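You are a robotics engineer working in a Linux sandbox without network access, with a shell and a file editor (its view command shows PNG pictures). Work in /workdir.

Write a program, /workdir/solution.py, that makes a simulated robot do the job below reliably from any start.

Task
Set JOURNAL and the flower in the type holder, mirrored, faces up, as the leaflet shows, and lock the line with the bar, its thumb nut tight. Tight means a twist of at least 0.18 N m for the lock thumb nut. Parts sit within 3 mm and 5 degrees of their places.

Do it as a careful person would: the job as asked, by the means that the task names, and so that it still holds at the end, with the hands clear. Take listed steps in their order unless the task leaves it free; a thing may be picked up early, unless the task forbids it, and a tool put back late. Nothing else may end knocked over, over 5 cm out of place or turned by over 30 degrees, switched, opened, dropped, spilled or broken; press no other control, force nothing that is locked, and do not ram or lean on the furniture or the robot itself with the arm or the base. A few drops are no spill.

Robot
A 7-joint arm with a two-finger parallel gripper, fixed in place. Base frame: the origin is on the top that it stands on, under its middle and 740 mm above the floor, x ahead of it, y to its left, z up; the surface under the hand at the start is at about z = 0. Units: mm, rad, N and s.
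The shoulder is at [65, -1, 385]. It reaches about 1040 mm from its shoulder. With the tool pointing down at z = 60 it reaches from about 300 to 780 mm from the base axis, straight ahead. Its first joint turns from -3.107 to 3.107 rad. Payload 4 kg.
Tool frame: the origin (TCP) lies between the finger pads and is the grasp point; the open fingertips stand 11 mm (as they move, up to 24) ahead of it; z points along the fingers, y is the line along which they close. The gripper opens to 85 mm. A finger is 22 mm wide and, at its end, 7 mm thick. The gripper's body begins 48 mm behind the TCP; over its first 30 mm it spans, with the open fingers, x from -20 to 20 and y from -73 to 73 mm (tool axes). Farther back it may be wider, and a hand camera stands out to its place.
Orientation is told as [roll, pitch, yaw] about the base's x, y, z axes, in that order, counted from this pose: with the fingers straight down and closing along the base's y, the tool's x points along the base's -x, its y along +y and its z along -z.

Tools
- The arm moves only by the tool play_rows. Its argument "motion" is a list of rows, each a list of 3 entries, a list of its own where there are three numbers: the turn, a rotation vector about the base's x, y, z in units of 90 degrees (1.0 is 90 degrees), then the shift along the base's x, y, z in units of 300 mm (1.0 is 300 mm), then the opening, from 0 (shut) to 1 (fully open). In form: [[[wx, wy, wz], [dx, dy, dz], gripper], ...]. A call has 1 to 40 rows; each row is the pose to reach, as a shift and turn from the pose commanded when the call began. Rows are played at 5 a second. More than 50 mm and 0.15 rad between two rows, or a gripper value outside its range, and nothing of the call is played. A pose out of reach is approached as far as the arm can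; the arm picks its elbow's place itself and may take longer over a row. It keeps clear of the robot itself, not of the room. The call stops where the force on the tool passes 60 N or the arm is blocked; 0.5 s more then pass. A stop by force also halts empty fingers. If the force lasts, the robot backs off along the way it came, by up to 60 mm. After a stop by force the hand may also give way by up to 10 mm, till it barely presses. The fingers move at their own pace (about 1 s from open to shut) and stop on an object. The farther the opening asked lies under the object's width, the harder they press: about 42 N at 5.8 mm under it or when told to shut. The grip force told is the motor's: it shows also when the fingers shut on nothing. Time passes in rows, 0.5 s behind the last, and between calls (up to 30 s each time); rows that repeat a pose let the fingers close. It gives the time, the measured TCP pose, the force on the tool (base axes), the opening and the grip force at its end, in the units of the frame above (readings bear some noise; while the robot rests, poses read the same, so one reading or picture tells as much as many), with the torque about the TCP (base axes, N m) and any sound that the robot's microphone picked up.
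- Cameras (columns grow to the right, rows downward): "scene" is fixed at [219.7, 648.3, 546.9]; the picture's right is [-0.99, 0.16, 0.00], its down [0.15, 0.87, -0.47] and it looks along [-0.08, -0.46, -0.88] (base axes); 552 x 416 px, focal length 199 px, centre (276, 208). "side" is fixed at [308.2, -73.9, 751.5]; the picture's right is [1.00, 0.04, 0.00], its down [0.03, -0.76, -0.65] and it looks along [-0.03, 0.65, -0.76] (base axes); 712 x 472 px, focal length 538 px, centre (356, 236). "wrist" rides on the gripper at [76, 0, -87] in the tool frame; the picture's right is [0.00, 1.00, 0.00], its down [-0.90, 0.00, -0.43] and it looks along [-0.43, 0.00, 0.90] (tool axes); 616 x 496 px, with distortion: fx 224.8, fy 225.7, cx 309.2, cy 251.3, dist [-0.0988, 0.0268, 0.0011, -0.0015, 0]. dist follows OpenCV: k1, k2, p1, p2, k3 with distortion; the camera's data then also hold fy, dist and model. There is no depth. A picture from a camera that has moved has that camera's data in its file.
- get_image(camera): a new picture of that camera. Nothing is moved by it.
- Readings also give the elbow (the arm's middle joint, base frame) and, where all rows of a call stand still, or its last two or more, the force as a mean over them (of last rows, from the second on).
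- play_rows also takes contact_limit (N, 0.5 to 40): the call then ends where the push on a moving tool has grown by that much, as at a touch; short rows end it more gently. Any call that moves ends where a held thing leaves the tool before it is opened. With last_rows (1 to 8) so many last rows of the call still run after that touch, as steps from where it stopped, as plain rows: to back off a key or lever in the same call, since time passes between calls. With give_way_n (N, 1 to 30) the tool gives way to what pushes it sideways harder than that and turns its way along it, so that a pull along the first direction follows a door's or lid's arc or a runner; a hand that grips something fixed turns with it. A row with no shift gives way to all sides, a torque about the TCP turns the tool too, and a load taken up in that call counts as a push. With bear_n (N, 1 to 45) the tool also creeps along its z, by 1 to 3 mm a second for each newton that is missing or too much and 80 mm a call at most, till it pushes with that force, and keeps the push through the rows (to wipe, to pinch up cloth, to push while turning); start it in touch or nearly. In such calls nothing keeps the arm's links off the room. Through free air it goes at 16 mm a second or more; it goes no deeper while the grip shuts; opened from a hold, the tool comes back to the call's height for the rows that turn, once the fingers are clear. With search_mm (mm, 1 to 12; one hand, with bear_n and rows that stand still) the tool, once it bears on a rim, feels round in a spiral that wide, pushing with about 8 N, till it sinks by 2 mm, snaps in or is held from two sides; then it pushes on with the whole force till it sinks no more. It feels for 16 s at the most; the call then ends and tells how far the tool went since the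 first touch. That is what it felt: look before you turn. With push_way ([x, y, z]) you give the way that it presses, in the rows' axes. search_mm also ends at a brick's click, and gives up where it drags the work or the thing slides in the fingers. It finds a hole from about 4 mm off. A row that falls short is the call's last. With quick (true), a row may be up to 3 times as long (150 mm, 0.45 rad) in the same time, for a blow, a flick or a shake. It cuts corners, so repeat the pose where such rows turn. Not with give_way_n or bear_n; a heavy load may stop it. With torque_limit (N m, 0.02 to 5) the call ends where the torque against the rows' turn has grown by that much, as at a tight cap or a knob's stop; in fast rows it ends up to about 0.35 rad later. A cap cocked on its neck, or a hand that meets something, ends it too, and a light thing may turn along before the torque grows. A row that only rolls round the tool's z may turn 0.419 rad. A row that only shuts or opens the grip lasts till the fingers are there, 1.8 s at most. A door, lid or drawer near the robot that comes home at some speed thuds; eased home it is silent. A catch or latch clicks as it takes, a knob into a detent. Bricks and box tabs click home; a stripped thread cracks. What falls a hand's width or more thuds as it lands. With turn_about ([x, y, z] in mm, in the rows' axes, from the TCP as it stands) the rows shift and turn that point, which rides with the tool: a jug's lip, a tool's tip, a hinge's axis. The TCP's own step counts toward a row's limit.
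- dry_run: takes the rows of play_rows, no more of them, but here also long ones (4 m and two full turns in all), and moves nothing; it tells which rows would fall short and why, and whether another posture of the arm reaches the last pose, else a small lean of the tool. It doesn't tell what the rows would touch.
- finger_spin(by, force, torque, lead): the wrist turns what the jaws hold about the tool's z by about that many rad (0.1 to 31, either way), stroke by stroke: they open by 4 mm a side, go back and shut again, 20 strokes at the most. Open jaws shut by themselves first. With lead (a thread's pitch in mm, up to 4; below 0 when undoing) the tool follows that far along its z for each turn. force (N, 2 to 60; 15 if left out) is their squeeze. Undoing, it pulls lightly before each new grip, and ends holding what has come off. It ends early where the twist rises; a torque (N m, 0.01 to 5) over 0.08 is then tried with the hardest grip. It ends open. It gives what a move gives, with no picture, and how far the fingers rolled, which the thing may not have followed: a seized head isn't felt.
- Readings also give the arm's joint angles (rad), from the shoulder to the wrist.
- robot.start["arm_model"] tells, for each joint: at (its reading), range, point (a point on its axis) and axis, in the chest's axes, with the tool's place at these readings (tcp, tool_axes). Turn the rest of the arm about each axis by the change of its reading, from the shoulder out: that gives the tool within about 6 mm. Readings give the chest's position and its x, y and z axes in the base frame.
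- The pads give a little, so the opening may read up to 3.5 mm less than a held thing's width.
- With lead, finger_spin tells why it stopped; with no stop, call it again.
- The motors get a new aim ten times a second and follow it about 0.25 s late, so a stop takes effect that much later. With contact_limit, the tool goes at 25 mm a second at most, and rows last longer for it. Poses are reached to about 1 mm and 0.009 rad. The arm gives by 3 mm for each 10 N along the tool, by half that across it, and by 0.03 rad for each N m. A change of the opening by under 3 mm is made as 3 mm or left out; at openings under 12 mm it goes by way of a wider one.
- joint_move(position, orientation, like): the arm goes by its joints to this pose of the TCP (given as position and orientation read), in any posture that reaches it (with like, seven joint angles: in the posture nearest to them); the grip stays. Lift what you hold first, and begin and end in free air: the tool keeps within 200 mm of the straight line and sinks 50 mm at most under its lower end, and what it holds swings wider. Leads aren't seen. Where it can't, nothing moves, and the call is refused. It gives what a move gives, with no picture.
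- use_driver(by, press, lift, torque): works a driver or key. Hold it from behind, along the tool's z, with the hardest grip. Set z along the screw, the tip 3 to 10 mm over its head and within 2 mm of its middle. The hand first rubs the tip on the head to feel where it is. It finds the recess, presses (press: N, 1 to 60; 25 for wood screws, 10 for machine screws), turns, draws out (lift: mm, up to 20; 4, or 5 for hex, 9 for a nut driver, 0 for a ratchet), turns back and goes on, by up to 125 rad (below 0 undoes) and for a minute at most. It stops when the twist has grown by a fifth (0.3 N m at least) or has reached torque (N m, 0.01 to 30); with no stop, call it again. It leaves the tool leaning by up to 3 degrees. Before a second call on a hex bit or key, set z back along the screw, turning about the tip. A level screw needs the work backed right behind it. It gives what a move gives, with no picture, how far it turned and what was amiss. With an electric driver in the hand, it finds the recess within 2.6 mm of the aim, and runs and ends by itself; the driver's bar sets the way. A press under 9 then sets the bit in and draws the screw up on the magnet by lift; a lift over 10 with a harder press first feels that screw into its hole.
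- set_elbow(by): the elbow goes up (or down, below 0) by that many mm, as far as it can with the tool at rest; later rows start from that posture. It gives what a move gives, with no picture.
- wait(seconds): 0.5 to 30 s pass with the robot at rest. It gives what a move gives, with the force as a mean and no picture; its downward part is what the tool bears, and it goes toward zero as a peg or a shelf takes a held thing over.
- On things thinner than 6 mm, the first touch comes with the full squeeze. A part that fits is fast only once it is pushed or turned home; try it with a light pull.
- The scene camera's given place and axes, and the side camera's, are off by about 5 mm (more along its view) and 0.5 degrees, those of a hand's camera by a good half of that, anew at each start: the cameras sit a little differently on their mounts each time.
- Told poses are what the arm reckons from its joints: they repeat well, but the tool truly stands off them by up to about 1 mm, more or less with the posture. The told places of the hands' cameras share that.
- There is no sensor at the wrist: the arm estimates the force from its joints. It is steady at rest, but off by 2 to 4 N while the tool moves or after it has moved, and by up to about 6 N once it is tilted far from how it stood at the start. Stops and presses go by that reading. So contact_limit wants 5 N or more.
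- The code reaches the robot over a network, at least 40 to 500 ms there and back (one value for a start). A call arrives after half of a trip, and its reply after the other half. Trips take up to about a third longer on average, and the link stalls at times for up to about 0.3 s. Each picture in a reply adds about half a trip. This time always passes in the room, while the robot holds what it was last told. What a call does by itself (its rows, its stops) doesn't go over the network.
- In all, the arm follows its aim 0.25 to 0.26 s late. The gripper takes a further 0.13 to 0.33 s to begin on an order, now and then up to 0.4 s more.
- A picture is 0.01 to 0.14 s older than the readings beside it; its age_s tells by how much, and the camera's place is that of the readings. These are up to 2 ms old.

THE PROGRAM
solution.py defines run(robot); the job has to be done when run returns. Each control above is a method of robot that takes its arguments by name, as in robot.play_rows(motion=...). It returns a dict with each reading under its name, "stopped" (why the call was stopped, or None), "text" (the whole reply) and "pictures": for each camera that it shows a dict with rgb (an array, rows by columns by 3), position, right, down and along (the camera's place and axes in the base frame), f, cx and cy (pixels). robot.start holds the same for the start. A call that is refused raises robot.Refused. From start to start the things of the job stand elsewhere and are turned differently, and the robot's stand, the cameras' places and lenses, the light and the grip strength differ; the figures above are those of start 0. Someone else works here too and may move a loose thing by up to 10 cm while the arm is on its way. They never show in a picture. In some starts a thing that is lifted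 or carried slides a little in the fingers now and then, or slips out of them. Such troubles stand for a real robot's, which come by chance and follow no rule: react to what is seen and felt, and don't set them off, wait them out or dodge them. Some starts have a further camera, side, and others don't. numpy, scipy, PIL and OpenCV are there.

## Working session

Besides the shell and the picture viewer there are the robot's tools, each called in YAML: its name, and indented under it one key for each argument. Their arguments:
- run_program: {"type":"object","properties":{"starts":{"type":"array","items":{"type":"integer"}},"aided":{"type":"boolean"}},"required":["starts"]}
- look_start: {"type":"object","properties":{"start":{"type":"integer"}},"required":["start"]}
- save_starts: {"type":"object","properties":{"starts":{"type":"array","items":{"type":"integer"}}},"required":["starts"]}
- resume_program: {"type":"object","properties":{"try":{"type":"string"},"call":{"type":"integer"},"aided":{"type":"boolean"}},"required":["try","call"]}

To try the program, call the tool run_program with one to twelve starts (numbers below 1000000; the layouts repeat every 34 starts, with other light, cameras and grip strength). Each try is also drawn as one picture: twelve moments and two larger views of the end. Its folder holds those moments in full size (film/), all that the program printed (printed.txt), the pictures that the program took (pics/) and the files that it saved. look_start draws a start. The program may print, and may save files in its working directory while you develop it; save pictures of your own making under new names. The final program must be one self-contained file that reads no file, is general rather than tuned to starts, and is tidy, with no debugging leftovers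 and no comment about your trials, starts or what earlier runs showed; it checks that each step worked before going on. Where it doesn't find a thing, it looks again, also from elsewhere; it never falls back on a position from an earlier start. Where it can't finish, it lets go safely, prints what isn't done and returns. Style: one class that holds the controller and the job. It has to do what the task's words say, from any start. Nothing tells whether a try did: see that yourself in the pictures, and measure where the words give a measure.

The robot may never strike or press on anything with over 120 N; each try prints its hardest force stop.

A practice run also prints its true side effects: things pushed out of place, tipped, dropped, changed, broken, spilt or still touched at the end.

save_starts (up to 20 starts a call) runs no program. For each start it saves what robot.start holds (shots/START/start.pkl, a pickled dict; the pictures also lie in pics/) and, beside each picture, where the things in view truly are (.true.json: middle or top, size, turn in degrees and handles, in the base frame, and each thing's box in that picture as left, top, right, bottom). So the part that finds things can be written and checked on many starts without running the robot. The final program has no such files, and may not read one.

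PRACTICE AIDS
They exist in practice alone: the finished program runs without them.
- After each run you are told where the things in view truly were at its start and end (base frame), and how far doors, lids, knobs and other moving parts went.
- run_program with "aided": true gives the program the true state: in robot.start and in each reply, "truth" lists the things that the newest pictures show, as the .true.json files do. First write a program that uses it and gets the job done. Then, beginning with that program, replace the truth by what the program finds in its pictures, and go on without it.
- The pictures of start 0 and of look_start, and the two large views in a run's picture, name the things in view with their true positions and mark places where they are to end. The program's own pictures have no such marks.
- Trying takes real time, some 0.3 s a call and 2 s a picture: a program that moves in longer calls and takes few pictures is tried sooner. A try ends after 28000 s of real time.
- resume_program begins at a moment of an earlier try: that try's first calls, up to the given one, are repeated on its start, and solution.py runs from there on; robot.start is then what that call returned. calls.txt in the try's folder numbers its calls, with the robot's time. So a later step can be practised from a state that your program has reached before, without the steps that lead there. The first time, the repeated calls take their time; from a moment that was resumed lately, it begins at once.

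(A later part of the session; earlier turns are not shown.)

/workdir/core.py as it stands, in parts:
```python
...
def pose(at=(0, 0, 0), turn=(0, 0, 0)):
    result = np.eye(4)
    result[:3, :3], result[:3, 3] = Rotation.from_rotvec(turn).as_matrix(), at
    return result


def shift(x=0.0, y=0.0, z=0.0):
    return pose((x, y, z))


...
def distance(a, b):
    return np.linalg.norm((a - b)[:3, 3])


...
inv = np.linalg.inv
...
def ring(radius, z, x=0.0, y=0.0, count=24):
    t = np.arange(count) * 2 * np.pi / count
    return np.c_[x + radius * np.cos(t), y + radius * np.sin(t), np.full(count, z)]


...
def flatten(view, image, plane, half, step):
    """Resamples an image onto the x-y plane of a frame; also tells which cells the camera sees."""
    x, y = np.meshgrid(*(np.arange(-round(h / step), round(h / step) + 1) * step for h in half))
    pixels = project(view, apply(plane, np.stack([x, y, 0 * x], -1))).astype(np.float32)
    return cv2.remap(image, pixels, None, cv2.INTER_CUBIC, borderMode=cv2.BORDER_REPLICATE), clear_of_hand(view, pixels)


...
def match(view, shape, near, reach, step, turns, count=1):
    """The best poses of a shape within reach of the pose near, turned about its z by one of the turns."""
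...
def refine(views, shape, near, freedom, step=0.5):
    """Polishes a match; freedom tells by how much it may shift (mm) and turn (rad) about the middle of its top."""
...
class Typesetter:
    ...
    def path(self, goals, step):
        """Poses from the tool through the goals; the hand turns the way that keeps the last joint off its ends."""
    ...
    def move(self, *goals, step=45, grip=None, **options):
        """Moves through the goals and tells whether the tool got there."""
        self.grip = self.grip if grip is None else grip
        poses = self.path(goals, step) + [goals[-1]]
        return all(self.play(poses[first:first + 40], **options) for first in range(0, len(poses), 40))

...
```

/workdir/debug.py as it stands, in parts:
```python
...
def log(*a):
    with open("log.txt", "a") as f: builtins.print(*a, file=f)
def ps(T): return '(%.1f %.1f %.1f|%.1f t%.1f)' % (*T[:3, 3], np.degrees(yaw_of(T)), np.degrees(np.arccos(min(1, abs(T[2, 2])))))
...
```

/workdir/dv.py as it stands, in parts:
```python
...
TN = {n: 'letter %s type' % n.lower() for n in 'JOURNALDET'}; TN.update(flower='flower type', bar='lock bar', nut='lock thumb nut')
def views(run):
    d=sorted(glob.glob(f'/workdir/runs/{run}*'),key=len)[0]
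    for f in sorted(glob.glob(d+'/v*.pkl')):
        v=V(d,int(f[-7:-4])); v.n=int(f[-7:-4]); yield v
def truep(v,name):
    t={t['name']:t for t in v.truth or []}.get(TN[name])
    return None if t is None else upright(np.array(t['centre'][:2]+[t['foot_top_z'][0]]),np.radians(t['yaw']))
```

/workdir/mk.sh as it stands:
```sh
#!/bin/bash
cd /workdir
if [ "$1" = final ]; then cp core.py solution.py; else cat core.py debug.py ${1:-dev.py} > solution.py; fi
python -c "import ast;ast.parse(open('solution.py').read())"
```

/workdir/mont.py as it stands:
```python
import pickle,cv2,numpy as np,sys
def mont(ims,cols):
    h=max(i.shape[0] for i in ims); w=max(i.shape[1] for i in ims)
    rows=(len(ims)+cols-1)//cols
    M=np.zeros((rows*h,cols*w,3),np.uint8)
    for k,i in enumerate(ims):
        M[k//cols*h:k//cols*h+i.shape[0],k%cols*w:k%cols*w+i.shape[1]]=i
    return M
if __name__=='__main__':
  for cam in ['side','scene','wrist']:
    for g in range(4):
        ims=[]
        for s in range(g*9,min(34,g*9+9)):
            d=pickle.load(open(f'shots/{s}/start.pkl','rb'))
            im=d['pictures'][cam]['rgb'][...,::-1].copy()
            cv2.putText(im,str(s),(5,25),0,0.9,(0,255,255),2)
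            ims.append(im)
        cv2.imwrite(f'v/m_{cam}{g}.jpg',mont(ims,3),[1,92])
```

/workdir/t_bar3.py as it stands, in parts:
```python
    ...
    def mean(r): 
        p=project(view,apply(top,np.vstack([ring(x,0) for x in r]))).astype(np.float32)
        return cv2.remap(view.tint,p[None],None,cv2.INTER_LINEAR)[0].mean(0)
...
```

View /workdir/v/bar.png

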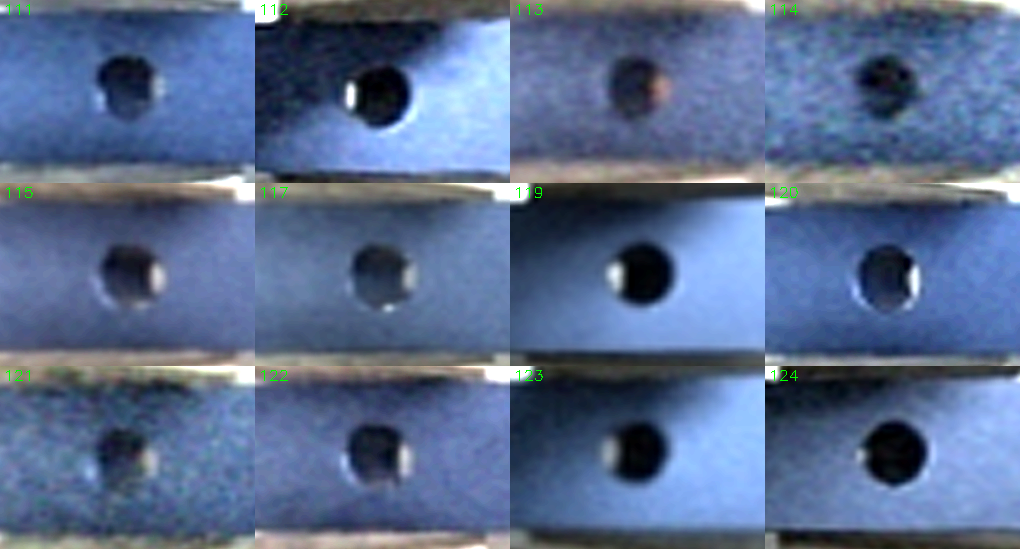

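```bash
cd /workdir && cat > t_bar2.py <<'E'
from dv import *
W=[((0,0,1),(0,0,-.2)),((1,1,0),(.15,.3,0)),((1,1,1),(.15,.3,-.1)),((1,1,2),(.15,.3,-.1))]
R=[]
for run in sorted(glob.glob('runs/020*')+glob.glob('runs/019*')+glob.glob('runs/018*')):
    k=0
    for v in views(run[5:]):
        if v.who=='gauge' and v.part=='bar' and k<1:
            k+=1;t=truep(v,'bar')
            if t is None: continue
            near=v.tool@v.held@shift(-10); out=[]
            for w,c in W:
                H=Record(half=(7.7,6.9),level=9,weights=w,blobs=[(ring(3.3,9),c)])
                f=refine([v],H,match(v,H,near,8,0.5,[0])[0].pose,(3,1,0,0,0,0),0.4); out.append((f.score,(inv(v.tool)@f.pose)[0,3]-(inv(v.tool)@t@shift(-10))[0,3]))
            R.append(out); print(run[5:],np.array(out).ravel())
R=np.array(R); print(R[...,0].min(0),R[...,1].mean(0),R[...,1].std(0))
E
python t_bar2.py
```

```text
018_start0 [0.89 0.21 0.46 1.25 0.49 0.75 0.58 0.28]
018_start16 [0.86 0.1  0.32 2.08 0.32 1.63 0.41 0.76]
018_start28 [0.83 1.11 0.53 2.73 0.51 2.65 0.52 2.12]
018_start31 [ 0.91 -0.15  0.27  0.99  0.35 -0.01  0.51 -0.03]
018_start7 [ 0.47 -1.95  0.6   0.16  0.52  0.06  0.43 -0.47]
018_start8 [ 0.71 -0.39  0.72  1.51  0.63  1.26  0.56  0.7 ]
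019_start16 [ 0.58 -0.29  0.58  1.63  0.51  1.35  0.45  0.8 ]
019_start31 [ 0.86 -0.34  0.3   2.43  0.3   1.91  0.38  0.46]
020_start111 [0.77 0.26 0.55 1.95 0.53 1.89 0.52 1.33]
020_start112 [0.55 0.19 0.64 1.64 0.55 1.55 0.47 1.14]
020_start113 [ 0.73 -0.52  0.49  1.43  0.48  0.95  0.5   0.44]
020_start114 [ 0.85 -1.3   0.35  0.48  0.37  0.44  0.45 -0.52]
020_start115 [ 0.67 -0.8   0.7   0.8   0.64  0.68  0.57  0.27]
020_start117 [ 0.72 -0.59  0.55  1.3   0.5   0.92  0.49  0.41]
020_start119 [ 0.73 -0.92  0.77  0.91  0.61  0.63  0.54  0.05]
020_start120 [0.66 1.3  0.74 2.8  0.69 2.72 0.61 2.24]
020_start121 [ 0.53 -0.33  0.42  1.7   0.4   1.66  0.38  1.05]
020_start122 [ 0.69 -1.56  0.62  0.27  0.58 -0.11  0.53 -0.57]
020_start123 [ 0.66 -0.68  0.73  1.08  0.61  0.8   0.54  0.18]
020_start124 [ 0.85 -0.82  0.59  0.48  0.54  0.43  0.57 -0.35]
[0.47 0.27 0.3  0.38] [-0.37  1.38  1.11  0.51] [0.77 0.75 0.79 0.77]
```

```bash
cd /workdir && cat > dev_drops.py <<'E'

# ======== fake drops
LIMIT = 1300
_travel = Typesetter.travel
def ftravel(self, *goals, **o):
    if not hasattr(self, 'rng'): self.rng = np.random.default_rng(int(abs(self.robot.start['position'][0]) * 10) + SEED); self.dropped = Counter()
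    r = self.rng
    if self.held is not None and self.part in DROPS and not self.dropped[self.part] and r.random() < CHANCE:
        self.dropped[self.part] += 1
        poses = self.path(goals, 8); k = int(r.integers(len(poses)))
        self.move(*poses[k % 3:k + 1:3])
        c = (self.tool @ self.held)[:3, 3] + [0, 0, 10]
        turn = (self.tool @ self.held)[:3, :3] @ (r.normal(size=3) * [0.3, 0.3, 0.1])
        self.move(shift(*c) @ pose((0, 0, 6), turn) @ shift(*-c) @ self.tool)
        log('FAKE drop', self.part, ps(inv(self.holder) @ self.tool @ self.held))
        self.move(self.tool, grip=0.45); self.move(self.tool @ shift(z=-15))
        raise Slip
    return _travel(self, *goals, **o)
Typesetter.travel = ftravel
E
(echo "DROPS = list(SEATS); CHANCE = 0.5; SEED = 0"; cat dev_drops.py) > dev.py && ./mk.sh
```

```text
(no output)
```

run_program:
  starts: [125,126,127,129]
  aided: true

```text
start 125: the program ran to its end; ended at 2549 s after 1301 calls; force stops 0; side effects: none; picture: runs/021_start125/film.png
truly, at the start (base frame, mm): letter j type middle [790.0, 237.0, 17.0], turned 13.0 degrees; letter o type middle [755.0, 179.0, 17.0], turned 13.0 degrees; letter u type middle [721.0, 122.0, 17.0], turned 13.0 degrees; letter r type middle [800.0, 190.0, 17.0], turned 13.0 degrees; letter n type middle [711.0, 169.0, 17.0], turned 13.0 degrees; letter a type middle [655.0, 206.0, 17.0], turned 13.0 degrees; letter l type middle [666.0, 159.0, 17.0], turned 13.0 degrees; flower type middle [766.0, 133.0, 17.0], turned 13.0 degrees; lock bar middle [332.0, 411.0, 5.0], turned -166.0 degrees; lock thumb nut middle [422.0, 111.0, 6.0], turned 139.0 degrees; leaflet middle [504.0, 593.0, 133.0], turned 3.0 degrees; foil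 proof board middle [90.0, 486.0, 2.0], turned 6.0 degrees
truly, at the end (base frame, mm): letter j type middle [532.0, 257.0, 52.0], turned 0.0 degrees; letter o type middle [518.0, 256.0, 52.0], turned 0.0 degrees; letter u type middle [502.0, 257.0, 54.0], turned 0.0 degrees; letter r type middle [484.0, 258.0, 54.0], turned 0.0 degrees; letter n type middle [210.0, 394.0, 12.0], turned -15.0 degrees; letter a type middle [456.0, 256.0, 52.0], turned 0.0 degrees; letter l type middle [442.0, 256.0, 52.0], turned 0.0 degrees; flower type middle [426.0, 256.0, 52.0], turned -180.0 degrees; lock bar middle [332.0, 411.0, 5.0], turned -166.0 degrees; lock thumb nut middle [419.0, 108.0, 6.0], turned 140.0 degrees; letter t type middle [677.0, 112.0, 17.0], turned 13.0 degrees; letter d type middle [700.0, 216.0, 17.0], turned 13.0 degrees; type case middle [733.0, 174.0, 6.0], turned 13.0 degrees; letter e type middle [745.0, 226.0, 17.0], turned 13.0 degrees; leaflet middle [499.0, 611.0, 133.0], turned -1.0 degrees
CRASH 0, in play
    self.reading = self.robot.play_rows(motion=self.rows(poses, self.grip), **options)
                   ~~~~~~~~~~~~~~~~~~~~^^^^^^^^^^^^^^^^^^^^^^^^^^^^^^^^^^^^^^^^^^^^^^^
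  File "solution.py", line 1160, in g
    assert s.n < LIMIT, 'limit'
           ^^^^^^^^^^^
AssertionError: limit

start 126: the program ran to its end; ended at 1583 s after 793 calls; force stops 0; side effects: none; picture: runs/021_start126/film.png
truly, at the start (base frame, mm): letter j type middle [708.0, 333.0, 17.0], turned -10.0 degrees; letter o type middle [655.0, 293.0, 17.0], turned -10.0 degrees; letter u type middle [601.0, 253.0, 17.0], turned -10.0 degrees; letter r type middle [700.0, 285.0, 17.0], turned -10.0 degrees; letter n type middle [609.0, 301.0, 17.0], turned -10.0 degrees; letter a type middle [572.0, 356.0, 17.0], turned -10.0 degrees; letter l type middle [564.0, 308.0, 17.0], turned -10.0 degrees; flower type middle [647.0, 246.0, 17.0], turned -10.0 degrees; lock bar middle [254.0, 152.0, 5.0], turned 39.0 degrees; lock thumb nut middle [235.0, 371.0, 6.0], turned -9.0 degrees; letter t type middle [556.0, 261.0, 17.0], turned -10.0 degrees; letter d type middle [617.0, 348.0, 17.0], turned -10.0 degrees; type case middle [632.0, 297.0, 6.0], turned -10.0 degrees; letter e type middle [663.0, 340.0, 17.0], turned -10.0 degrees; leaflet middle [425.0, 584.0, 133.0], turned 6.0 degrees
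truly, at the end (base frame, mm): letter j type middle [432.0, 257.0, 52.0], turned 1.0 degrees; letter o type middle [418.0, 256.0, 52.0], turned -180.0 degrees; letter u type middle [402.0, 257.0, 52.0], turned 0.0 degrees; letter r type middle [388.0, 256.0, 52.0], turned 0.0 degrees; letter n type middle [373.0, 256.0, 52.0], turned 180.0 degrees; letter a type middle [356.0, 256.0, 52.0], turned 0.0 degrees; letter l type middle [341.0, 257.0, 52.0], turned 0.0 degrees; flower type middle [325.0, 256.0, 52.0], turned -180.0 degrees; lock bar middle [284.0, 257.0, 44.0], turned 0.0 degrees; lock thumb nut middle [275.0, 256.0, 55.0], turned -116.0 degrees; letter t type middle [561.0, 258.0, 17.0], turned -10.0 degrees; leaflet middle [425.0, 584.0, 133.0], turned 6.0 degrees; letter d type middle [617.0, 348.0, 17.0], turned -10.0 degrees; type case middle [632.0, 297.0, 6.0], turned -10.0 degrees; foil proof board middle [-10.0, 486.0, 2.0], turned 6.0 degrees; letter e type middle [663.0, 340.0, 17.0], turned -10.0 degrees

start 127: the program ran to its end; ended at 2455 s after 506 calls; force stops 0; side effects: none; picture: runs/021_start127/film.png
truly, at the start (base frame, mm): letter j type middle [798.0, 253.0, 17.0], turned 17.0 degrees; letter o type middle [768.0, 194.0, 17.0], turned 17.0 degrees; letter u type middle [739.0, 134.0, 17.0], turned 17.0 degrees; letter r type middle [812.0, 207.0, 17.0], turned 17.0 degrees; letter n type middle [724.0, 180.0, 17.0], turned 17.0 degrees; letter a type middle [666.0, 213.0, 17.0], turned 17.0 degrees; letter l type middle [680.0, 167.0, 17.0], turned 17.0 degrees; flower type middle [782.0, 148.0, 17.0], turned 17.0 degrees; lock bar middle [262.0, 247.0, 5.0], turned 163.0 degrees; lock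 thumb nut middle [241.0, 343.0, 6.0], turned -164.0 degrees; leaflet middle [502.0, 442.0, 133.0], turned -6.0 degrees; letter d type middle [710.0, 226.0, 17.0], turned 17.0 degrees; letter e type middle [754.0, 240.0, 17.0], turned 17.0 degrees; letter t type middle [695.0, 121.0, 17.0], turned 17.0 degrees; type case middle [746.0, 187.0, 6.0], turned 17.0 degrees
truly, at the end (base frame, mm): letter j type middle [532.0, 206.0, 52.0], turned 0.0 degrees; letter o type middle [518.0, 206.0, 52.0], turned 0.0 degrees; letter u type middle [502.0, 206.0, 52.0], turned -2.0 degrees; letter r type middle [487.0, 206.0, 52.0], turned 0.0 degrees; letter n type middle [473.0, 207.0, 52.0], turned 0.0 degrees; letter a type middle [456.0, 207.0, 52.0], turned 0.0 degrees; letter l type middle [441.0, 207.0, 52.0], turned 0.0 degrees; flower type middle [426.0, 207.0, 52.0], turned -180.0 degrees; lock bar middle [385.0, 206.0, 45.0], turned -1.0 degrees; lock thumb nut middle [375.0, 206.0, 55.0], turned 148.0 degrees; leaflet middle [502.0, 442.0, 133.0], turned -6.0 degrees; letter t type middle [701.0, 126.0, 17.0], turned 17.0 degrees; letter d type middle [717.0, 231.0, 17.0], turned 17.0 degrees; foil proof board middle [90.0, 436.0, 2.0], turned 6.0 degrees; type case middle [753.0, 192.0, 6.0], turned 17.0 degrees; letter e type middle [761.0, 244.0, 17.0], turned 17.0 degrees
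Stopped: the thumb nut does not go down tight.
Not in place: nut.

start 129: the program ran to its end; ended at 1198 s after 517 calls; force stops 0; side effects: none; picture: runs/021_start129/film.png
truly, at the start (base frame, mm): letter j type middle [814.0, 39.0, 17.0], turned -34.0 degrees; letter o type middle [749.0, 25.0, 17.0], turned -34.0 degrees; letter u type middle [684.0, 11.0, 17.0], turned -34.0 degrees; letter r type middle [787.0, -1.0, 17.0], turned -34.0 degrees; letter n type middle [711.0, 51.0, 17.0], turned -34.0 degrees; letter a type middle [699.0, 116.0, 17.0], turned -34.0 degrees; letter l type middle [672.0, 76.0, 17.0], turned -34.0 degrees; flower type middle [722.0, -15.0, 17.0], turned -34.0 degrees; lock bar middle [366.0, 30.0, 5.0], turned 125.0 degrees; lock thumb nut middle [372.0, 287.0, 6.0], turned -65.0 degrees; letter t type middle [646.0, 36.0, 17.0], turned -34.0 degrees; leaflet middle [530.0, 452.0, 133.0], turned -5.0 degrees; letter d type middle [737.0, 90.0, 17.0], turned -34.0 degrees
truly, at the end (base frame, mm): letter j type middle [582.0, 156.0, 52.0], turned 0.0 degrees; letter o type middle [568.0, 157.0, 52.0], turned 0.0 degrees; letter u type middle [553.0, 157.0, 52.0], turned 0.0 degrees; letter r type middle [538.0, 157.0, 52.0], turned 0.0 degrees; letter n type middle [523.0, 156.0, 52.0], turned 0.0 degrees; letter a type middle [506.0, 157.0, 52.0], turned 0.0 degrees; letter l type middle [491.0, 157.0, 52.0], turned 0.0 degrees; flower type middle [475.0, 157.0, 52.0], turned -180.0 degrees; lock bar middle [434.0, 156.0, 44.0], turned 0.0 degrees; lock thumb nut middle [425.0, 156.0, 55.0], turned -134.0 degrees; letter t type middle [646.0, 36.0, 17.0], turned -34.0 degrees; leaflet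 middle [530.0, 452.0, 133.0], turned -5.0 degrees; letter d type middle [737.0, 90.0, 17.0], turned -34.0 degrees; type case middle [730.0, 38.0, 6.0], turned -34.0 degrees; letter e type middle [776.0, 65.0, 17.0], turned -34.0 degrees; foil proof board middle [140.0, 386.0, 2.0], turned 6.0 degrees
```

```bash
cd /workdir && python summ.py 021 | cut -c1-900; grep -n -A40 '===== nut' runs/021_start127/log.txt | grep -v ' pic \|let_go' | sed 's/F \[[^]]*\] //' | cut -c1-200 | head -32
```

```text
021_start125 J:Sp!Sccp(0.37,4.53)[3.9] O:p!Sp!iSpgiSpgSp!Spg!Spgp U:p!iSpgiSpgRBSpp R:pR!Spp N:p!iSpgiSpgSp A:p!Sp!Spgp L:p!iSpg[2.2]RRiSp flo:p!iSpgiSpgiSpgRSp U:?iiiS?iSpgS?iS?iS?S?iS?S?iSxxiSxxiSxxiSpxiSxxiSxxiii | END ['U', 'R', 'N', 'bar', 'nut'] cpu 915 CRASH
021_start126 J:Sp O:p!iSxxiSpgSpd1 U:p!iSpgRiSpd1 R:p!iSp!Spp N:p!iSpg!iSpgSp A:p!iSpgiSpgiSpgSp!Sp(1.14,1.87) L:p!iSpgiiiiiiSpgRSp flo:p!iSpgiSpgRiSpgSpd1 bar:p[-20.1] nut:p!iSp[-5.1]tttT | END [] cpu 327 
021_start127 J:Sp O:p U:p!iSpgRSp R:pp N:pR!Sp A:p!iSpgRRSp L:p!Sp flo:p! O:iSpgiSpgSpd1 flo:p bar:p[-20.0] nut:iSp!iSp[-7.3]ttttttttttttttttttttttttttttttttt | END ['nut'] cpu 117 
021_start129 J:Sp O:pR!Sp U:p!iSpgiSpgRRiSpd1 R:p N:p!Sp(2.59,0.26) A:p!Sp L:p!iSpgiSpgRRiSp(2.11,0.04)d1 flo:p!iSpgiSpgRRiiSpd7 bar:p!iSp[-19.8] nut:p[-5.3]tttT | END [] cpu 249 
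481:===== nut
482-393 649s  travel<ftravel [375.4, 206.4, 150.8] e[-0.  -0.2  0.8] o 27.6 0.0 j 0.4 -0.4 0.5 j7 -0.2 
483-395 651s  travel<ftravel [413.8, 190.1, 180.5] e[0.4 0.3 0.5] o 27.6 0.0 j 0.3 -0.2 0.6 j7 0.2 
485-   SUSPECTS
486-398 653s  travel<ftravel [293.6, 125.3, 180.0] e[ 0.2 -0.1  0. ] o 27.6 0.0 j 0.2 -0.2 0.4 j7 0.2 
488-   SUSPECTS (-204.3 137.5 0.0|0.1 t0.0) (-199.6 126.5 0.0|0.1 t0.0) (-363.4 186.6 0.0|0.1 t0.0) (-322.9 191.2 0.0|0.1 t0.0)
489-401 656s  travel<ftravel [204.4, 276.7, 104.4] e[-0.6 -0.4 -0.6] o 27.6 0.0 j 0.1 -0.2 0.2 j7 0.2 
491-404 658s  travel<ftravel [375.3, 283.2, 95.2] e[ 0.  -0.3  0.2] o 27.6 0.2 j -0.1 0.1 0.4 j7 0.7 
493-407 661s  travel<ftravel [104.7, 283.7, 94.8] e[-0.6  0.2 -0.2] o 27.6 0.1 j 0.0 -0.1 0.1 j7 0.2 
495-   INSPECT True [0.92, 0.7] None None
496-   SEARCH nut (-204.4 136.7 0.0|0.2 t0.0) missing [] None
497-   PLAN nut lean 0.00 turn 60 fits
498-410 664s  travel<ftravel [228.0, 322.5, 101.5] e[ 0.3  0.6 -0.1] o 40.5 0.1 j 0.1 -0.2 0.3 j7 0.2 
500-   SIGHT nut True [0.91] (-204.2 136.9 0.0|0.2 t0.0) TRUE (-203.6 136.1 0.0|-163.9 t0.0) tilt 0
501-412 667s  feel<pick [240.8, 343.7, 66.4] e[ 0.4 -0.1 -0.2] o 40.5 0.1 j 0.1 -0.2 0.3 j7 0.2 
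502-413 669s  feel<pick [241.1, 343.8, 26.3] e[ 0.7  0.  -0.3] o 40.5 0.0 j 0.1 -0.2 0.2 j7 0.2 
503-414 671s  set_grip<pick [241.1, 343.9, 26.5] e[ 0.7  0.1 -0.1] o 24.4 39.6 j 0.1 -0.2 0.2 j7 0.2 
504-415 673s  ftravel<carry [318.8, 263.5, 96.4] e[ 0.5 -0.3 -0.2] o 24.4 39.3 j 0.2 -0.4 0.3 j7 0.0 
505-416 675s  ftravel<carry [326.4, 267.1, 100.3] e[ 0.1 -0.3  0.2] o 24.4 39.7 j 0.2 -0.3 1.2 j7 0.1 
506-FAKE drop nut (-130.8 54.8 77.5|28.9 t31.7)
507-417 676s  ftravel<carry [326.6, 267.4, 100.4] e[0.3 0.  0.3] o 38.4 0.1 j 0.2 -0.3 1.2 j7 0.1 
508-418 678s  ftravel<carry [333.6, 270.5, 113.2] e[ 0.2 -0.2  0.4] o 38.4 0.0 j 0.2 -0.3 1.2 j7 0.0 
509-   CHECK_LINE [] ['J', 'O', 'U', 'R', 'N', 'A', 'L', 'flower']
510-419 678s  travel<ftravel [333.3, 270.8, 150.3] e[-0.1  0.1  0.3] o 38.4 0.0 j 0.2 -0.3 1.3 j7 0.0 
511-421 680s  travel<ftravel [296.0, 239.6, 179.9] e[-0.2 -0.3 -0.1] o 38.4 0.1 j 0.2 -0.2 0.5 j7 0.2 
513-   SUSPECTS (-210.5 2.4 0.0|0.1 t0.0) (-204.1 6.5 0.0|0.1 t0.0) (-385.7 193.9 0.0|0.1 t0.0)
514-424 683s  travel<ftravel [199.4, 167.4, 117.9] e[-0.1 -0.7 -0.1] o 38.4 0.2 j 0.1 -0.2 0.3 j7 0.2 
516-427 685s  travel<ftravel [367.0, 168.7, 104.8] e[ 0.3  0.3 -0.2] o 38.4 0.1 j 0.1 0.2 0.5 j7 0.7 
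518-   INSPECT True [0.92, 0.73] None None
519-   SEARCH nut (-212.3 1.2 0.0|0.7 t0.0) missing [] None
520-   PLAN nut lean 0.00 turn -60 fits
521-430 691s  travel<ftravel [219.4, 230.4, 101.6] e[ 0.2  0.7 -0. ] o 41.2 0.0 j 0.3 -1.1 0.2 j7 -0.9 
```

```bash
cd /workdir && sed -n '522,552p' runs/021_start127/log.txt | grep -v ' pic \|let_go' | sed 's/F \[[^]]*\] //' | cut -c1-200; grep -h 'out of reach' runs/021*/log.txt | grep -v ' dry ' | sed 's/F \[[^]]*\] //' | cut -c1-330 | head -12; grep -n -i 'bar' runs/021_start127/log.txt | cut -c1-180
```

```text
   SIGHT nut True [0.93] (-212.0 0.6 0.0|0.7 t0.0) TRUE (-212.2 1.0 0.0|90.1 t0.0) tilt 180 top 12.0
432 694s  feel<pick [232.6, 208.0, 66.5] e[ 0.4  0.4 -0.1] o 41.2 0.1 j -0.2 -1.1 -0.1 j7 -0.8 
433 697s  feel<pick [232.3, 207.9, 26.7] e[0.1 0.3 0.1] o 41.2 0.1 j -0.4 -1.0 -0.4 j7 -0.9 
434 698s  set_grip<pick [232.3, 207.9, 26.8] e[0.1 0.3 0.2] o 24.8 40.1 j -0.4 -1.0 -0.4 j7 -0.9 
435 702s  travel<ftravel [374.2, 206.4, 94.0] e[ 0.2 -0.2 -0.6] o 24.8 39.8 j 0.3 -0.5 0.4 j7 -0.1 
   GAUGE nut [0.92] (-70.7 -0.1 67.4|-0.1 t0.3) held [-0.64  0.   26.61] TRUE (-70.2 -0.6 67.0|149.1 t0.0) tilt 180 top 79.0 dev [-0.44  0.53  0.39]
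437 703s  onto_stud<set_nut [375.5, 206.7, 91.2] e[0.8 0.1 0.1] o 24.8 39.9 j 0.2 -0.5 0.4 j7 -0.1 
438 704s  feel<lower [374.8, 206.4, 79.3] e[ 0.1 -0.2 -0.3] o 24.8 39.5 j 0.2 -0.5 0.3 j7 -0.1 
439 705s  lower<onto_stud [374.9, 206.5, 79.4] e[ 0.2 -0.1 -0.1] o 24.8 40.5 j 0.2 -0.5 0.3 j7 -0.1 
   LOWER -7.3
440 756s finger_spin spin<set_nut [374.1, 206.5, 78.8]  o 37.7 0.0 j 0.8 -1.1 0.6 j7 -2.7 ['fingers rolled: 12.601', 'strokes: 5']
441 762s  spin<set_nut [374.1, 206.7, 77.9] e[ 0.1  0.1 -0.1] o 42.8 0.1 j 0.1 -0.1 0.3 j7 -0.4 
442 813s finger_spin spin<set_nut [374.1, 206.7, 77.7]  o 37.2 0.0 j 0.7 -1.1 0.6 j7 -2.7 ['fingers rolled: 12.601', 'strokes: 5']
443 818s  spin<set_nut [374.1, 206.6, 77.5] e[ 0.1  0.  -0.5] o 42.4 0.2 j 0.0 -0.1 0.3 j7 -0.5 
444 869s finger_spin spin<set_nut [374.7, 205.4, 76.0]  o 37.2 0.0 j 0.7 -1.1 0.6 j7 -2.7 ['fingers rolled: 12.601', 'strokes: 5']
445 874s  spin<set_nut [374.1, 207.1, 77.7] e[ 0.1  0.5 -0.3] o 42.4 0.0 j 0.0 -0.1 0.3 j7 -0.5 
446 925s finger_spin spin<set_nut [373.8, 206.4, 78.0]  o 36.4 0.1 j 0.7 -1.1 0.6 j7 -2.7 ['fingers rolled: 12.601', 'strokes: 5']
447 931s  spin<set_nut [374.1, 206.6, 78.3] e[0.1 0.  0.3] o 42.4 0.1 j 0.0 -0.1 0.3 j7 -0.5 
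448 982s finger_spin spin<set_nut [374.1, 205.4, 78.2]  o 37.2 0.0 j 0.7 -1.1 0.6 j7 -2.7 ['fingers rolled: 12.601', 'strokes: 5']
449 987s  spin<set_nut [373.6, 206.3, 77.4] e[-0.4 -0.3 -0.6] o 42.4 0.1 j 0.0 -0.1 0.3 j7 -0.5 
450 1038s finger_spin spin<set_nut [374.1, 205.5, 76.4]  o 37.2 0.1 j 0.7 -1.2 0.6 j7 -2.7 ['fingers rolled: 12.601', 'strokes: 5']
451 1044s  spin<set_nut [374.1, 206.8, 78.4] e[0.1 0.2 0.4] o 42.4 0.0 j 0.0 -0.1 0.3 j7 -0.5 
452 1094s finger_spin spin<set_nut [375.0, 206.6, 78.0]  o 37.2 0.1 j 0.7 -1.1 0.6 j7 -2.7 ['fingers rolled: 12.601', 'strokes: 5']
453 1100s  spin<set_nut [374.9, 206.7, 77.4] e[ 0.9  0.1 -0.6] o 42.4 0.1 j 0.0 -0.1 0.3 j7 -0.5 
454 1151s finger_spin spin<set_nut [374.3, 206.0, 76.6]  o 36.4 0.0 j 0.7 -1.1 0.6 j7 -2.7 ['fingers rolled: 12.601', 'strokes: 5']
455 1156s  spin<set_nut [374.3, 206.3, 78.2] e[ 0.3 -0.3  0.2] o 42.4 0.1 j 0.0 -0.1 0.3 j7 -0.5 
456 1207s finger_spin spin<set_nut [374.1, 205.8, 78.2]  o 37.2 0.2 j 0.7 -1.1 0.6 j7 -2.7 ['fingers rolled: 12.601', 'strokes: 5']
457 1212s  spin<set_nut [373.8, 206.9, 77.8] e[-0.2  0.3 -0.2] o 42.4 0.0 j 0.0 -0.1 0.3 j7 -0.5 
458 1263s finger_spin spin<set_nut [374.4, 205.7, 78.8]  o 37.2 0.1 j 0.7 -1.1 0.6 j7 -2.7 ['fingers rolled: 12.601', 'strokes: 5']
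273 580s  travel<ftravel [478.3, 121.3, 90.4] e[ 135.2  -66.9 -229.6] o 26.7 0.2 j -1.0 -0.4 -2.0 j7 0.7 ['out of reach, approached as far as the arm can: row 1 (row 1: joint 4, 6 at its end (1 is at the shoulder); short by 37.0 mm and 0.0 rad)']
315 658s  ftravel<carry [744.9, 199.6, 76.5] e[-3.7 -4.7 -1.2] o 17.3 33.8 j 0.5 -0.3 1.6 j7 -0.3 ['out of reach, approached as far as the arm can: row 3 (row 3: joint 4 at its end (1 is at the shoulder); short by 2.0 mm and 0.052 rad)']
537 1046s  let_go<put_down [476.6, 119.7, 83.9] e[ 0.  -0.3 -9.3] o 26.7 0.0 j -0.8 -0.5 -2.0 j7 0.5 ['out of reach, approached as far as the arm can: row 3 (row 3: joint 4 at its end (1 is at the shoulder); short by 9.0 mm and 0.0 rad)']
538 1047s  travel<ftravel [477.9, 120.5, 88.0] e[  1.3   0.8 -62. ] o 26.7 0.1 j -1.0 -0.4 -2.1 j7 0.7 ['out of reach, approached as far as the arm can: row 1 (row 1: joint 4, 6 at its end (1 is at the shoulder); short by 28.0 mm and 0.0 rad)']
651 1252s  travel<ftravel [478.0, 121.8, 90.7] e[ 134.9  -66.4 -229.3] o 26.7 0.1 j -1.0 -0.5 -2.0 j7 0.7 ['out of reach, approached as far as the arm can: row 1 (row 1: joint 4, 6 at its end (1 is at the shoulder); short by 37.0 mm and 0.0 rad)']
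158 286s  travel<ftravel [381.7, 72.6, 152.2] e[ -63.  -183.8 -137.8] o 26.9 0.0 j -0.1 1.4 -0.8 j7 0.4 ['out of reach, approached as far as the arm can: row 1 (row 1: joint 4 at its end (1 is at the shoulder); short by 20.0 mm and 0.105 rad)']
587 1058s  travel<ftravel [518.6, 103.8, 123.7] e[  0.1  -1.1 -26.3] o 27.6 0.0 j -0.9 -0.2 -1.5 j7 1.0 ['out of reach, approached as far as the arm can: row 2 (row 2: joint 4 at its end (1 is at the shoulder); short by 26.0 mm and 0.0 rad)']
672 1207s  travel<ftravel [484.9, 105.6, 93.6] e[  0.7  -0.8 -56.4] o 28.8 0.1 j -1.0 -0.1 -1.2 j7 1.6 ['out of reach, approached as far as the arm can: row 1 (row 1: joint 4 at its end (1 is at the shoulder); short by 27.0 mm and 0.0 rad)']
94 162s  travel<ftravel [515.7, 55.2, 109.7] e[  2.2   0.3 -40.3] o 24.8 0.0 j -1.5 -0.3 -1.6 j7 2.1 ['out of reach, approached as far as the arm can: row 1 (row 1: joint 4 at its end (1 is at the shoulder); short by 11.0 mm and 0.0 rad)']
155 259s  ftravel<carry [715.5, 175.9, 76.8] e[-5.5  1.5 -2.7] o 16.8 39.6 j 0.1 -0.2 1.7 j7 0.1 ['out of reach, approached as far as the arm can: row 3 (row 3: joint 4 at its end (1 is at the shoulder); short by 6.0 mm and 0.157 rad)']
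218 379s  let_go<put_down [514.8, 54.9, 82.7] e[ 1.3  0.  -9.4] o 27.6 0.0 j 0.2 -2.9 1.6 j7 3.1 ['out of reach, approached as far as the arm can: row 3 (row 3: joint 4, 7 at its end (1 is at the shoulder); short by 9.0 mm and 0.0 rad)']
219 380s  travel<ftravel [516.0, 54.3, 84.9] e[ 156.5 -106.6 -235.1] o 27.6 0.0 j 0.2 -2.9 1.6 j7 3.1 ['out of reach, approached as far as the arm can: row 1 (row 1: joint 4, 7 at its end (1 is at the shoulder); short by 37.0 mm and 0.0 rad)']
464:===== bar
465:   PLAN bar lean 0.00 turn 0 fits
468:   SIGHT bar True [0.96, 0.95] (-182.5 40.7 0.0|163.7 t0.0) TRUE (-182.3 40.1 0.0|163.1 t0.0) tilt 0
474:   GAUGE bar [0.62] (-62.2 0.6 67.2|0.1 t0.0) held [ 8.47  0.   27.73] TRUE (-61.2 0.4 67.0|0.1 t0.0) tilt 0 dev [-1.03  0.18  0.17]
475:388 642s  onto_stud<set_bar [375.4, 206.6, 92.3] e[-0.   0.   0.1] F [-0.4, 1.7, -0.8] o 17.2 39.7 j 0.3 -0.5 0.4 j7 -0.1 
480:392 648s  let_go<set_bar [375.5, 206.5, 143.9] e[ 0.1 -0.1  1. ] F [-0.1, 0.7, -0.5] o 27.6 0.1 j 0.3 -0.4 0.5 j7 -0.2 
```

```bash
cd /workdir && n=$(grep -n '===== U' runs/021_start125/log.txt | tail -1 | cut -d: -f1); sed -n "$((n-12)),\$p" runs/021_start125/log.txt | grep  'SIGHT\|INSPECT\|SEARCH\|PLAN\|CHECK\|FAKE\|GAUGE\|FREE\|set_grip<pick\|stopped' | sed 's/F \[[^]]*\] //' | cut -c1-210 | head -48; grep -n 'FAKE' runs/021_start125/log.txt
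```

```text
   GAUGE flower [0.74] (-27.9 0.2 40.1|-0.0 t0.1) held [ 2.45 -0.   35.89] TRUE (-27.8 1.2 40.0|179.9 t0.0) tilt 0 dev [-0.08 -0.97  0.11]
   PLAN flower lean 0.00 turn 0 fits
   SIGHT flower True [0.95, 0.95] (-18.8 -0.1 40.0|-0.1 t0.0) TRUE (-18.8 0.2 40.0|179.9 t0.0) tilt 0
   CHECK_LINE [0.92, 0.97, 0.18, 0.97, 0.96, 0.13, -0.13, 0.97] ['J', 'O', 'A', 'L', 'flower']
   PLAN U lean 0.00 turn 0 fits
   SIGHT U False [0.71, 0.71] (57.9 2.1 40.0|6.0 t0.0) TRUE (57.2 3.1 40.0|-0.1 t0.0) tilt 42 top 68.0
   INSPECT False [0.5, 0.49, 0.49, 0.48] None None
   INSPECT False [0.97, 0.89, 0.83, 0.76] None None
   INSPECT False [0.97, 0.9, 0.83, 0.74] None None
   SEARCH U (56.8 10.9 40.0|4.7 t0.0) missing ['N'] None
   PLAN U lean 0.00 turn 0 fits
   SIGHT U False [0.55, 0.71] (56.8 10.9 40.0|4.7 t0.0) TRUE (57.2 3.1 40.0|-0.1 t0.0) tilt 42 top 68.0
   INSPECT True [0.94, 0.93, 0.91, 0.91] ('type', (21, 15, 17)) ('(-123.9 232.6 0.0|-82.4 t0.0)', 'TRUE letter n type(-123.4 232.4 0.0|7.9 t0.0) tilt 90 top 17.0')
   SEARCH U (55.1 9.2 28.0|-0.2 t0.0) missing ['N'] ('type', (21, 15, 17))
   PLAN ('type', (21, 15, 17)) lean 0.00 turn 180 fits
788 1518s  set_grip<pick [322.6, 470.6, 25.5] e[-0.3 -0.3 -0.1] o 15.7 34.0 j 0.0 1.0 -1.0 j7 0.1 
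   FREE_SPOT (-236.9 129.7 10.5|-105.1 t90.0) (214.4 409.9 28.1|75.0 t37.3)
791 1524s  feel<lower [214.3, 410.1, 28.7] e[-0.1  0.2 12.6] o 15.7 33.9 j -0.4 0.4 1.5 j7 -0.2 ["stopped in row 7: the force on the tool changed by as much as was asked; the commanded pose now lies on the row'
   SEARCH U (55.1 9.2 28.0|-0.2 t0.0) missing [] None
   PLAN U lean 0.00 turn 0 fits
   SIGHT U False [0.64, 0.77] (55.1 9.2 28.0|-0.2 t0.0) TRUE (57.2 3.1 40.0|-0.1 t0.0) tilt 42 top 68.0
   INSPECT False [0.97, 0.89, 0.82, 0.76] None None
   SEARCH U (56.6 10.8 40.0|3.3 t0.0) missing [] None
   PLAN U lean 0.00 turn 0 fits
   SIGHT U False [0.56, 0.69] (56.6 10.8 40.0|3.3 t0.0) TRUE (57.2 3.1 40.0|-0.1 t0.0) tilt 42 top 68.0
   INSPECT False [0.98, 0.89, 0.84, 0.75] None None
   SEARCH U (56.8 10.4 40.0|3.0 t0.0) missing [] None
   PLAN U lean 0.00 turn 0 fits
   SIGHT U False [0.56, 0.71] (56.8 10.4 40.0|3.0 t0.0) TRUE (57.2 3.1 40.0|-0.1 t0.0) tilt 42 top 68.0
   SEARCH U (55.1 9.1 28.0|-0.4 t0.0) missing [] None
   PLAN U lean 0.00 turn 0 fits
   SIGHT U False [0.64, 0.78] (55.1 9.1 28.0|-0.4 t0.0) TRUE (57.2 3.1 40.0|-0.1 t0.0) tilt 42 top 68.0
   INSPECT False [0.97, 0.89, 0.83, 0.75] None None
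   SEARCH U (56.7 10.8 40.0|3.7 t0.0) missing [] None
   PLAN U lean 0.00 turn 0 fits
   SIGHT U False [0.55, 0.71] (56.7 10.8 40.0|3.7 t0.0) TRUE (57.2 3.1 40.0|-0.1 t0.0) tilt 42 top 68.0
   SEARCH U (54.9 9.0 28.0|0.6 t0.0) missing ['R'] None
   PLAN U lean 0.00 turn 0 fits
   SIGHT U False [0.62, 0.77] (54.9 9.0 28.0|0.6 t0.0) TRUE (57.2 3.1 40.0|-0.1 t0.0) tilt 42 top 68.0
   INSPECT True [0.97, 0.89, 0.83, 0.79] ('type', (21, 11, 17)) ('(39.3 1.8 40.0|87.4 t0.0)', 'TRUE letter r type(40.2 2.1 40.0|-0.1 t0.0) tilt 45 top 68.0')
   SEARCH U (57.5 11.9 28.0|11.2 t0.0) missing ['R'] ('type', (21, 11, 17))
   PLAN ('type', (21, 11, 17)) lean -0.20 turn -90 STAGE
1128 2219s  set_grip<pick [482.0, 255.5, 68.7] e[-0.1 -2.3  0.3] o 30.5 33.9 j -0.4 0.3 0.9 j7 -0.7 
1129 2221s  set_grip<pick [481.9, 255.4, 68.8] e[-0.2 -2.4  0.4] o 37.3 0.0 j -0.4 0.3 0.9 j7 -0.7 
   INSPECT True [0.97, 0.9, 0.83, 0.77] ('type', (21, 11, 17)) ('(38.0 1.4 40.0|88.0 t0.0)', 'TRUE letter r type(39.2 2.1 40.0|-0.1 t0.0) tilt 55 top 68.0')
   SEARCH U None missing ['U', 'R'] ('type', (21, 11, 17))
   PLAN ('type', (21, 11, 17)) lean 0.00 turn -90 STAGE
1148 2258s  set_grip<pick [483.1, 255.4, 66.6] e[ 0.2 -1.9 -0.1] o 30.5 33.8 j -0.2 0.4 0.6 j7 -0.9 
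108:FAKE drop O (67.8 -60.9 46.4|17.4 t40.2)
253:FAKE drop U (101.9 -75.0 46.1|8.5 t37.9)
370:FAKE drop R (291.1 -67.2 41.1|2.1 t19.1)
429:FAKE drop N (69.6 -69.2 44.3|-2.7 t13.6)
526:FAKE drop A (210.4 -51.2 24.2|12.1 t3.5)
602:FAKE drop L (-12.8 -67.0 34.8|-4.1 t12.8)
678:FAKE drop flower (-32.4 -68.2 66.8|3.0 t35.2)
```

```bash
cd /workdir && cat > t_nut.py <<'E'
from dv import *
ims=[]
for run in ('021_start127','021_start126','021_start129'):
    for v in views(run):
        t=truep(v,'nut')
        if t is not None and (v.who=='gauge' and v.part=='nut' or v.who=='sight' and distance(t,v.tool)<115 and 'bar' in v.places and v.places['bar'][2,3]>30 and abs((inv(v.tool)@t)[0,3]-25)<10):
            im=flatten(v,v.rgb,shift(*t[:3,3])@shift(z=12),(16,16),0.14)[0][...,::-1].copy()
            cv2.putText(im,run[9:]+' %d t%s'%(v.n,[x['tilt'] for x in v.truth if x['name']==TN['nut']][0]),(3,14),0,.5,(0,255,0),1); ims.append(im)
cv2.imwrite('v/nut.png',mont(ims,4))
E
python t_nut.py; sed -n '640,760p' runs/021_start125/log.txt | grep -v ' pic \|SUSPECTS\|LOWER\|lower<\|set_grip\|feel<pick' | sed 's/F \[[^]]*\] //;s/ e\[[^]]*\]//;s/ftravel//' | cut -c1-150 | awk 'NR<14 || NR>44'
```

```text
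   SEARCH L (72.3 -134.4 0.0|-179.2 t0.0) missing [] None
545 1060s  travel< [343.1, 187.9, 320.5] o 26.7 0.1 j -1.9 -2.2 -1.6 j7 2.0 
546 1073s joint_move unwind<_run_code [343.3, 187.7, 320.0]  o 26.7 0.1 j 0.1 -0.0 1.0 j7 0.0 
   PLAN L lean 0.00 turn 180 fits
548 1076s  travel< [498.3, 121.5, 111.0] o 32.7 0.0 j 0.2 -0.2 0.6 j7 -0.1 
   SIGHT L True [0.77, 0.82] (72.5 -134.9 0.0|-179.4 t0.0) TRUE (74.0 -135.0 0.0|179.9 t0.0) tilt 0
553 1089s  travel< [426.4, 191.7, 53.0] o 16.7 33.8 j -0.5 0.9 0.5 j7 1.8 
554 1091s  travel< [426.8, 256.7, 106.5] o 16.7 34.2 j -0.6 0.8 0.7 j7 1.8 
   GAUGE L [0.7] (-12.3 1.0 70.3|-0.2 t0.3) held [-5.77  0.   36.23] TRUE (-12.8 1.2 70.0|-0.1 t0.0) tilt 0 dev [ 0.5  -0.17  0.26]
556 1093s  set_type [426.7, 255.8, 91.8] o 16.7 33.4 j -0.6 0.8 0.7 j7 1.8 
557 1095s  feel<lower [427.4, 255.5, 76.3] o 16.7 33.5 j -0.6 0.8 0.6 j7 1.8 ["stopped in row 8: the force on the tool changed by as much as was asked
   GAUGE L [0.68] (-10.3 -0.3 39.8|-0.2 t0.2) held [-7.23  0.   36.48] TRUE (-11.8 1.2 40.0|-0.1 t0.0) tilt 0 dev [ 1.56 -1.44 -0.19]
560 1098s  feel<set_type [434.1, 255.8, 76.4] o 16.7 33.2 j -0.6 0.8 0.6 j7 1.8 
608 1179s  travel< [457.6, 101.8, 104.8] o 26.7 0.0 j 0.0 -0.0 0.4 j7 0.0 
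611 1183s  travel< [400.1, 185.9, 95.0] o 26.7 0.2 j -0.0 0.1 0.4 j7 0.1 
614 1185s  travel< [574.1, -21.6, 94.9] o 26.7 0.1 j -0.1 0.2 0.7 j7 0.6 
   ENDS 124: 0.41 125: 0.59
   INSPECT True [0.96, 0.95, 0.95, 0.94] ('type', (21, 15, 17)) ('(88.0 -135.5 0.0|134.1 t0.0)', 'TRUE flower type(88.0 -134.0 0.0|-45.1 t0.0) tilt 90
   SEARCH flower None missing ['flower'] ('type', (21, 15, 17))
   PLAN ('type', (21, 15, 17)) lean 0.00 turn -90 STAGE
617 1191s  travel< [514.7, 103.6, 102.0] o 36.7 0.0 j -0.1 0.2 0.6 j7 0.4 
   FREE_SPOT (90.0 -136.0 0.0|59.9 t0.0) (535.0 120.0 26.7|-30.0 t0.0)
622 1201s  travel< [535.2, 120.4, 40.9] o 23.2 33.9 j 0.2 -0.3 0.5 j7 -0.5 
623 1203s  feel<lower [535.2, 120.1, 27.2] o 23.2 33.8 j 0.2 -0.3 0.5 j7 -0.5 ["stopped in row 7: the force on the tool changed by as much as was aske
626 1208s  let_go<put_down [534.7, 119.8, 102.9] o 33.2 0.1 j 0.2 -0.3 0.6 j7 -0.5 
627 1209s  travel< [534.7, 119.9, 149.6] o 33.2 0.1 j 0.3 -0.3 0.7 j7 -0.5 
629 1211s  travel< [501.0, 111.7, 180.7] o 33.2 0.0 j 0.0 -0.0 0.7 j7 0.0 
632 1219s  travel< [459.8, 101.3, 104.8] o 33.2 0.2 j 0.0 -0.1 0.4 j7 0.1 
635 1223s  travel< [549.9, 267.6, 94.9] o 33.2 0.0 j 0.3 -0.3 0.8 j7 -0.8 
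638 1226s  travel< [414.4, 33.7, 94.8] o 33.2 0.2 j 0.1 -0.3 0.3 j7 -0.3 
   ENDS 125: 0.40 124: 0.60
   INSPECT True [0.96, 0.94, 0.94, 0.94] ('type', (21, 15, 17)) ('(89.2 -135.8 0.0|59.3 t0.0)', 'TRUE flower type(90.0 -135.0 0.0|-120.1 t0.0) tilt 90
   SEARCH flower None missing ['flower'] ('type', (21, 15, 17))
   PLAN ('type', (21, 15, 17)) lean 0.00 turn 0 fits
641 1232s  travel< [555.0, 155.6, 102.8] o 30.5 0.0 j -0.0 0.3 1.6 j7 0.5 
   FREE_SPOT (79.5 -136.0 10.5|-0.1 t90.0) (496.4 120.0 25.6|0.0 t52.8)
646 1244s  travel< [496.6, 119.8, 39.6] o 16.7 33.7 j 0.0 -0.4 -1.5 j7 -0.3 
647 1246s  feel<lower [496.7, 119.9, 26.7] o 16.7 33.7 j 0.0 -0.4 -1.5 j7 -0.3 ["stopped in row 7: the force on the tool changed by as much as was ask
650 1252s  let_go<put_down [478.2, 121.7, 91.0] o 26.7 0.2 j -1.0 -0.5 -2.0 j7 0.7 
651 1252s  travel< [478.0, 121.8, 90.7] o 26.7 0.1 j -1.0 -0.5 -2.0 j7 0.7 ['out of reach, approached as far as the arm can: row 1 (row 1: joint 4, 6 
652 1262s joint_move unwind<_run_code [343.4, 188.2, 320.4]  o 27.3 0.0 j 0.0 -0.0 1.0 j7 0.0 
653 1263s  travel< [343.3, 188.2, 320.1] o 27.3 0.1 j 0.0 -0.0 1.0 j7 0.0 
```

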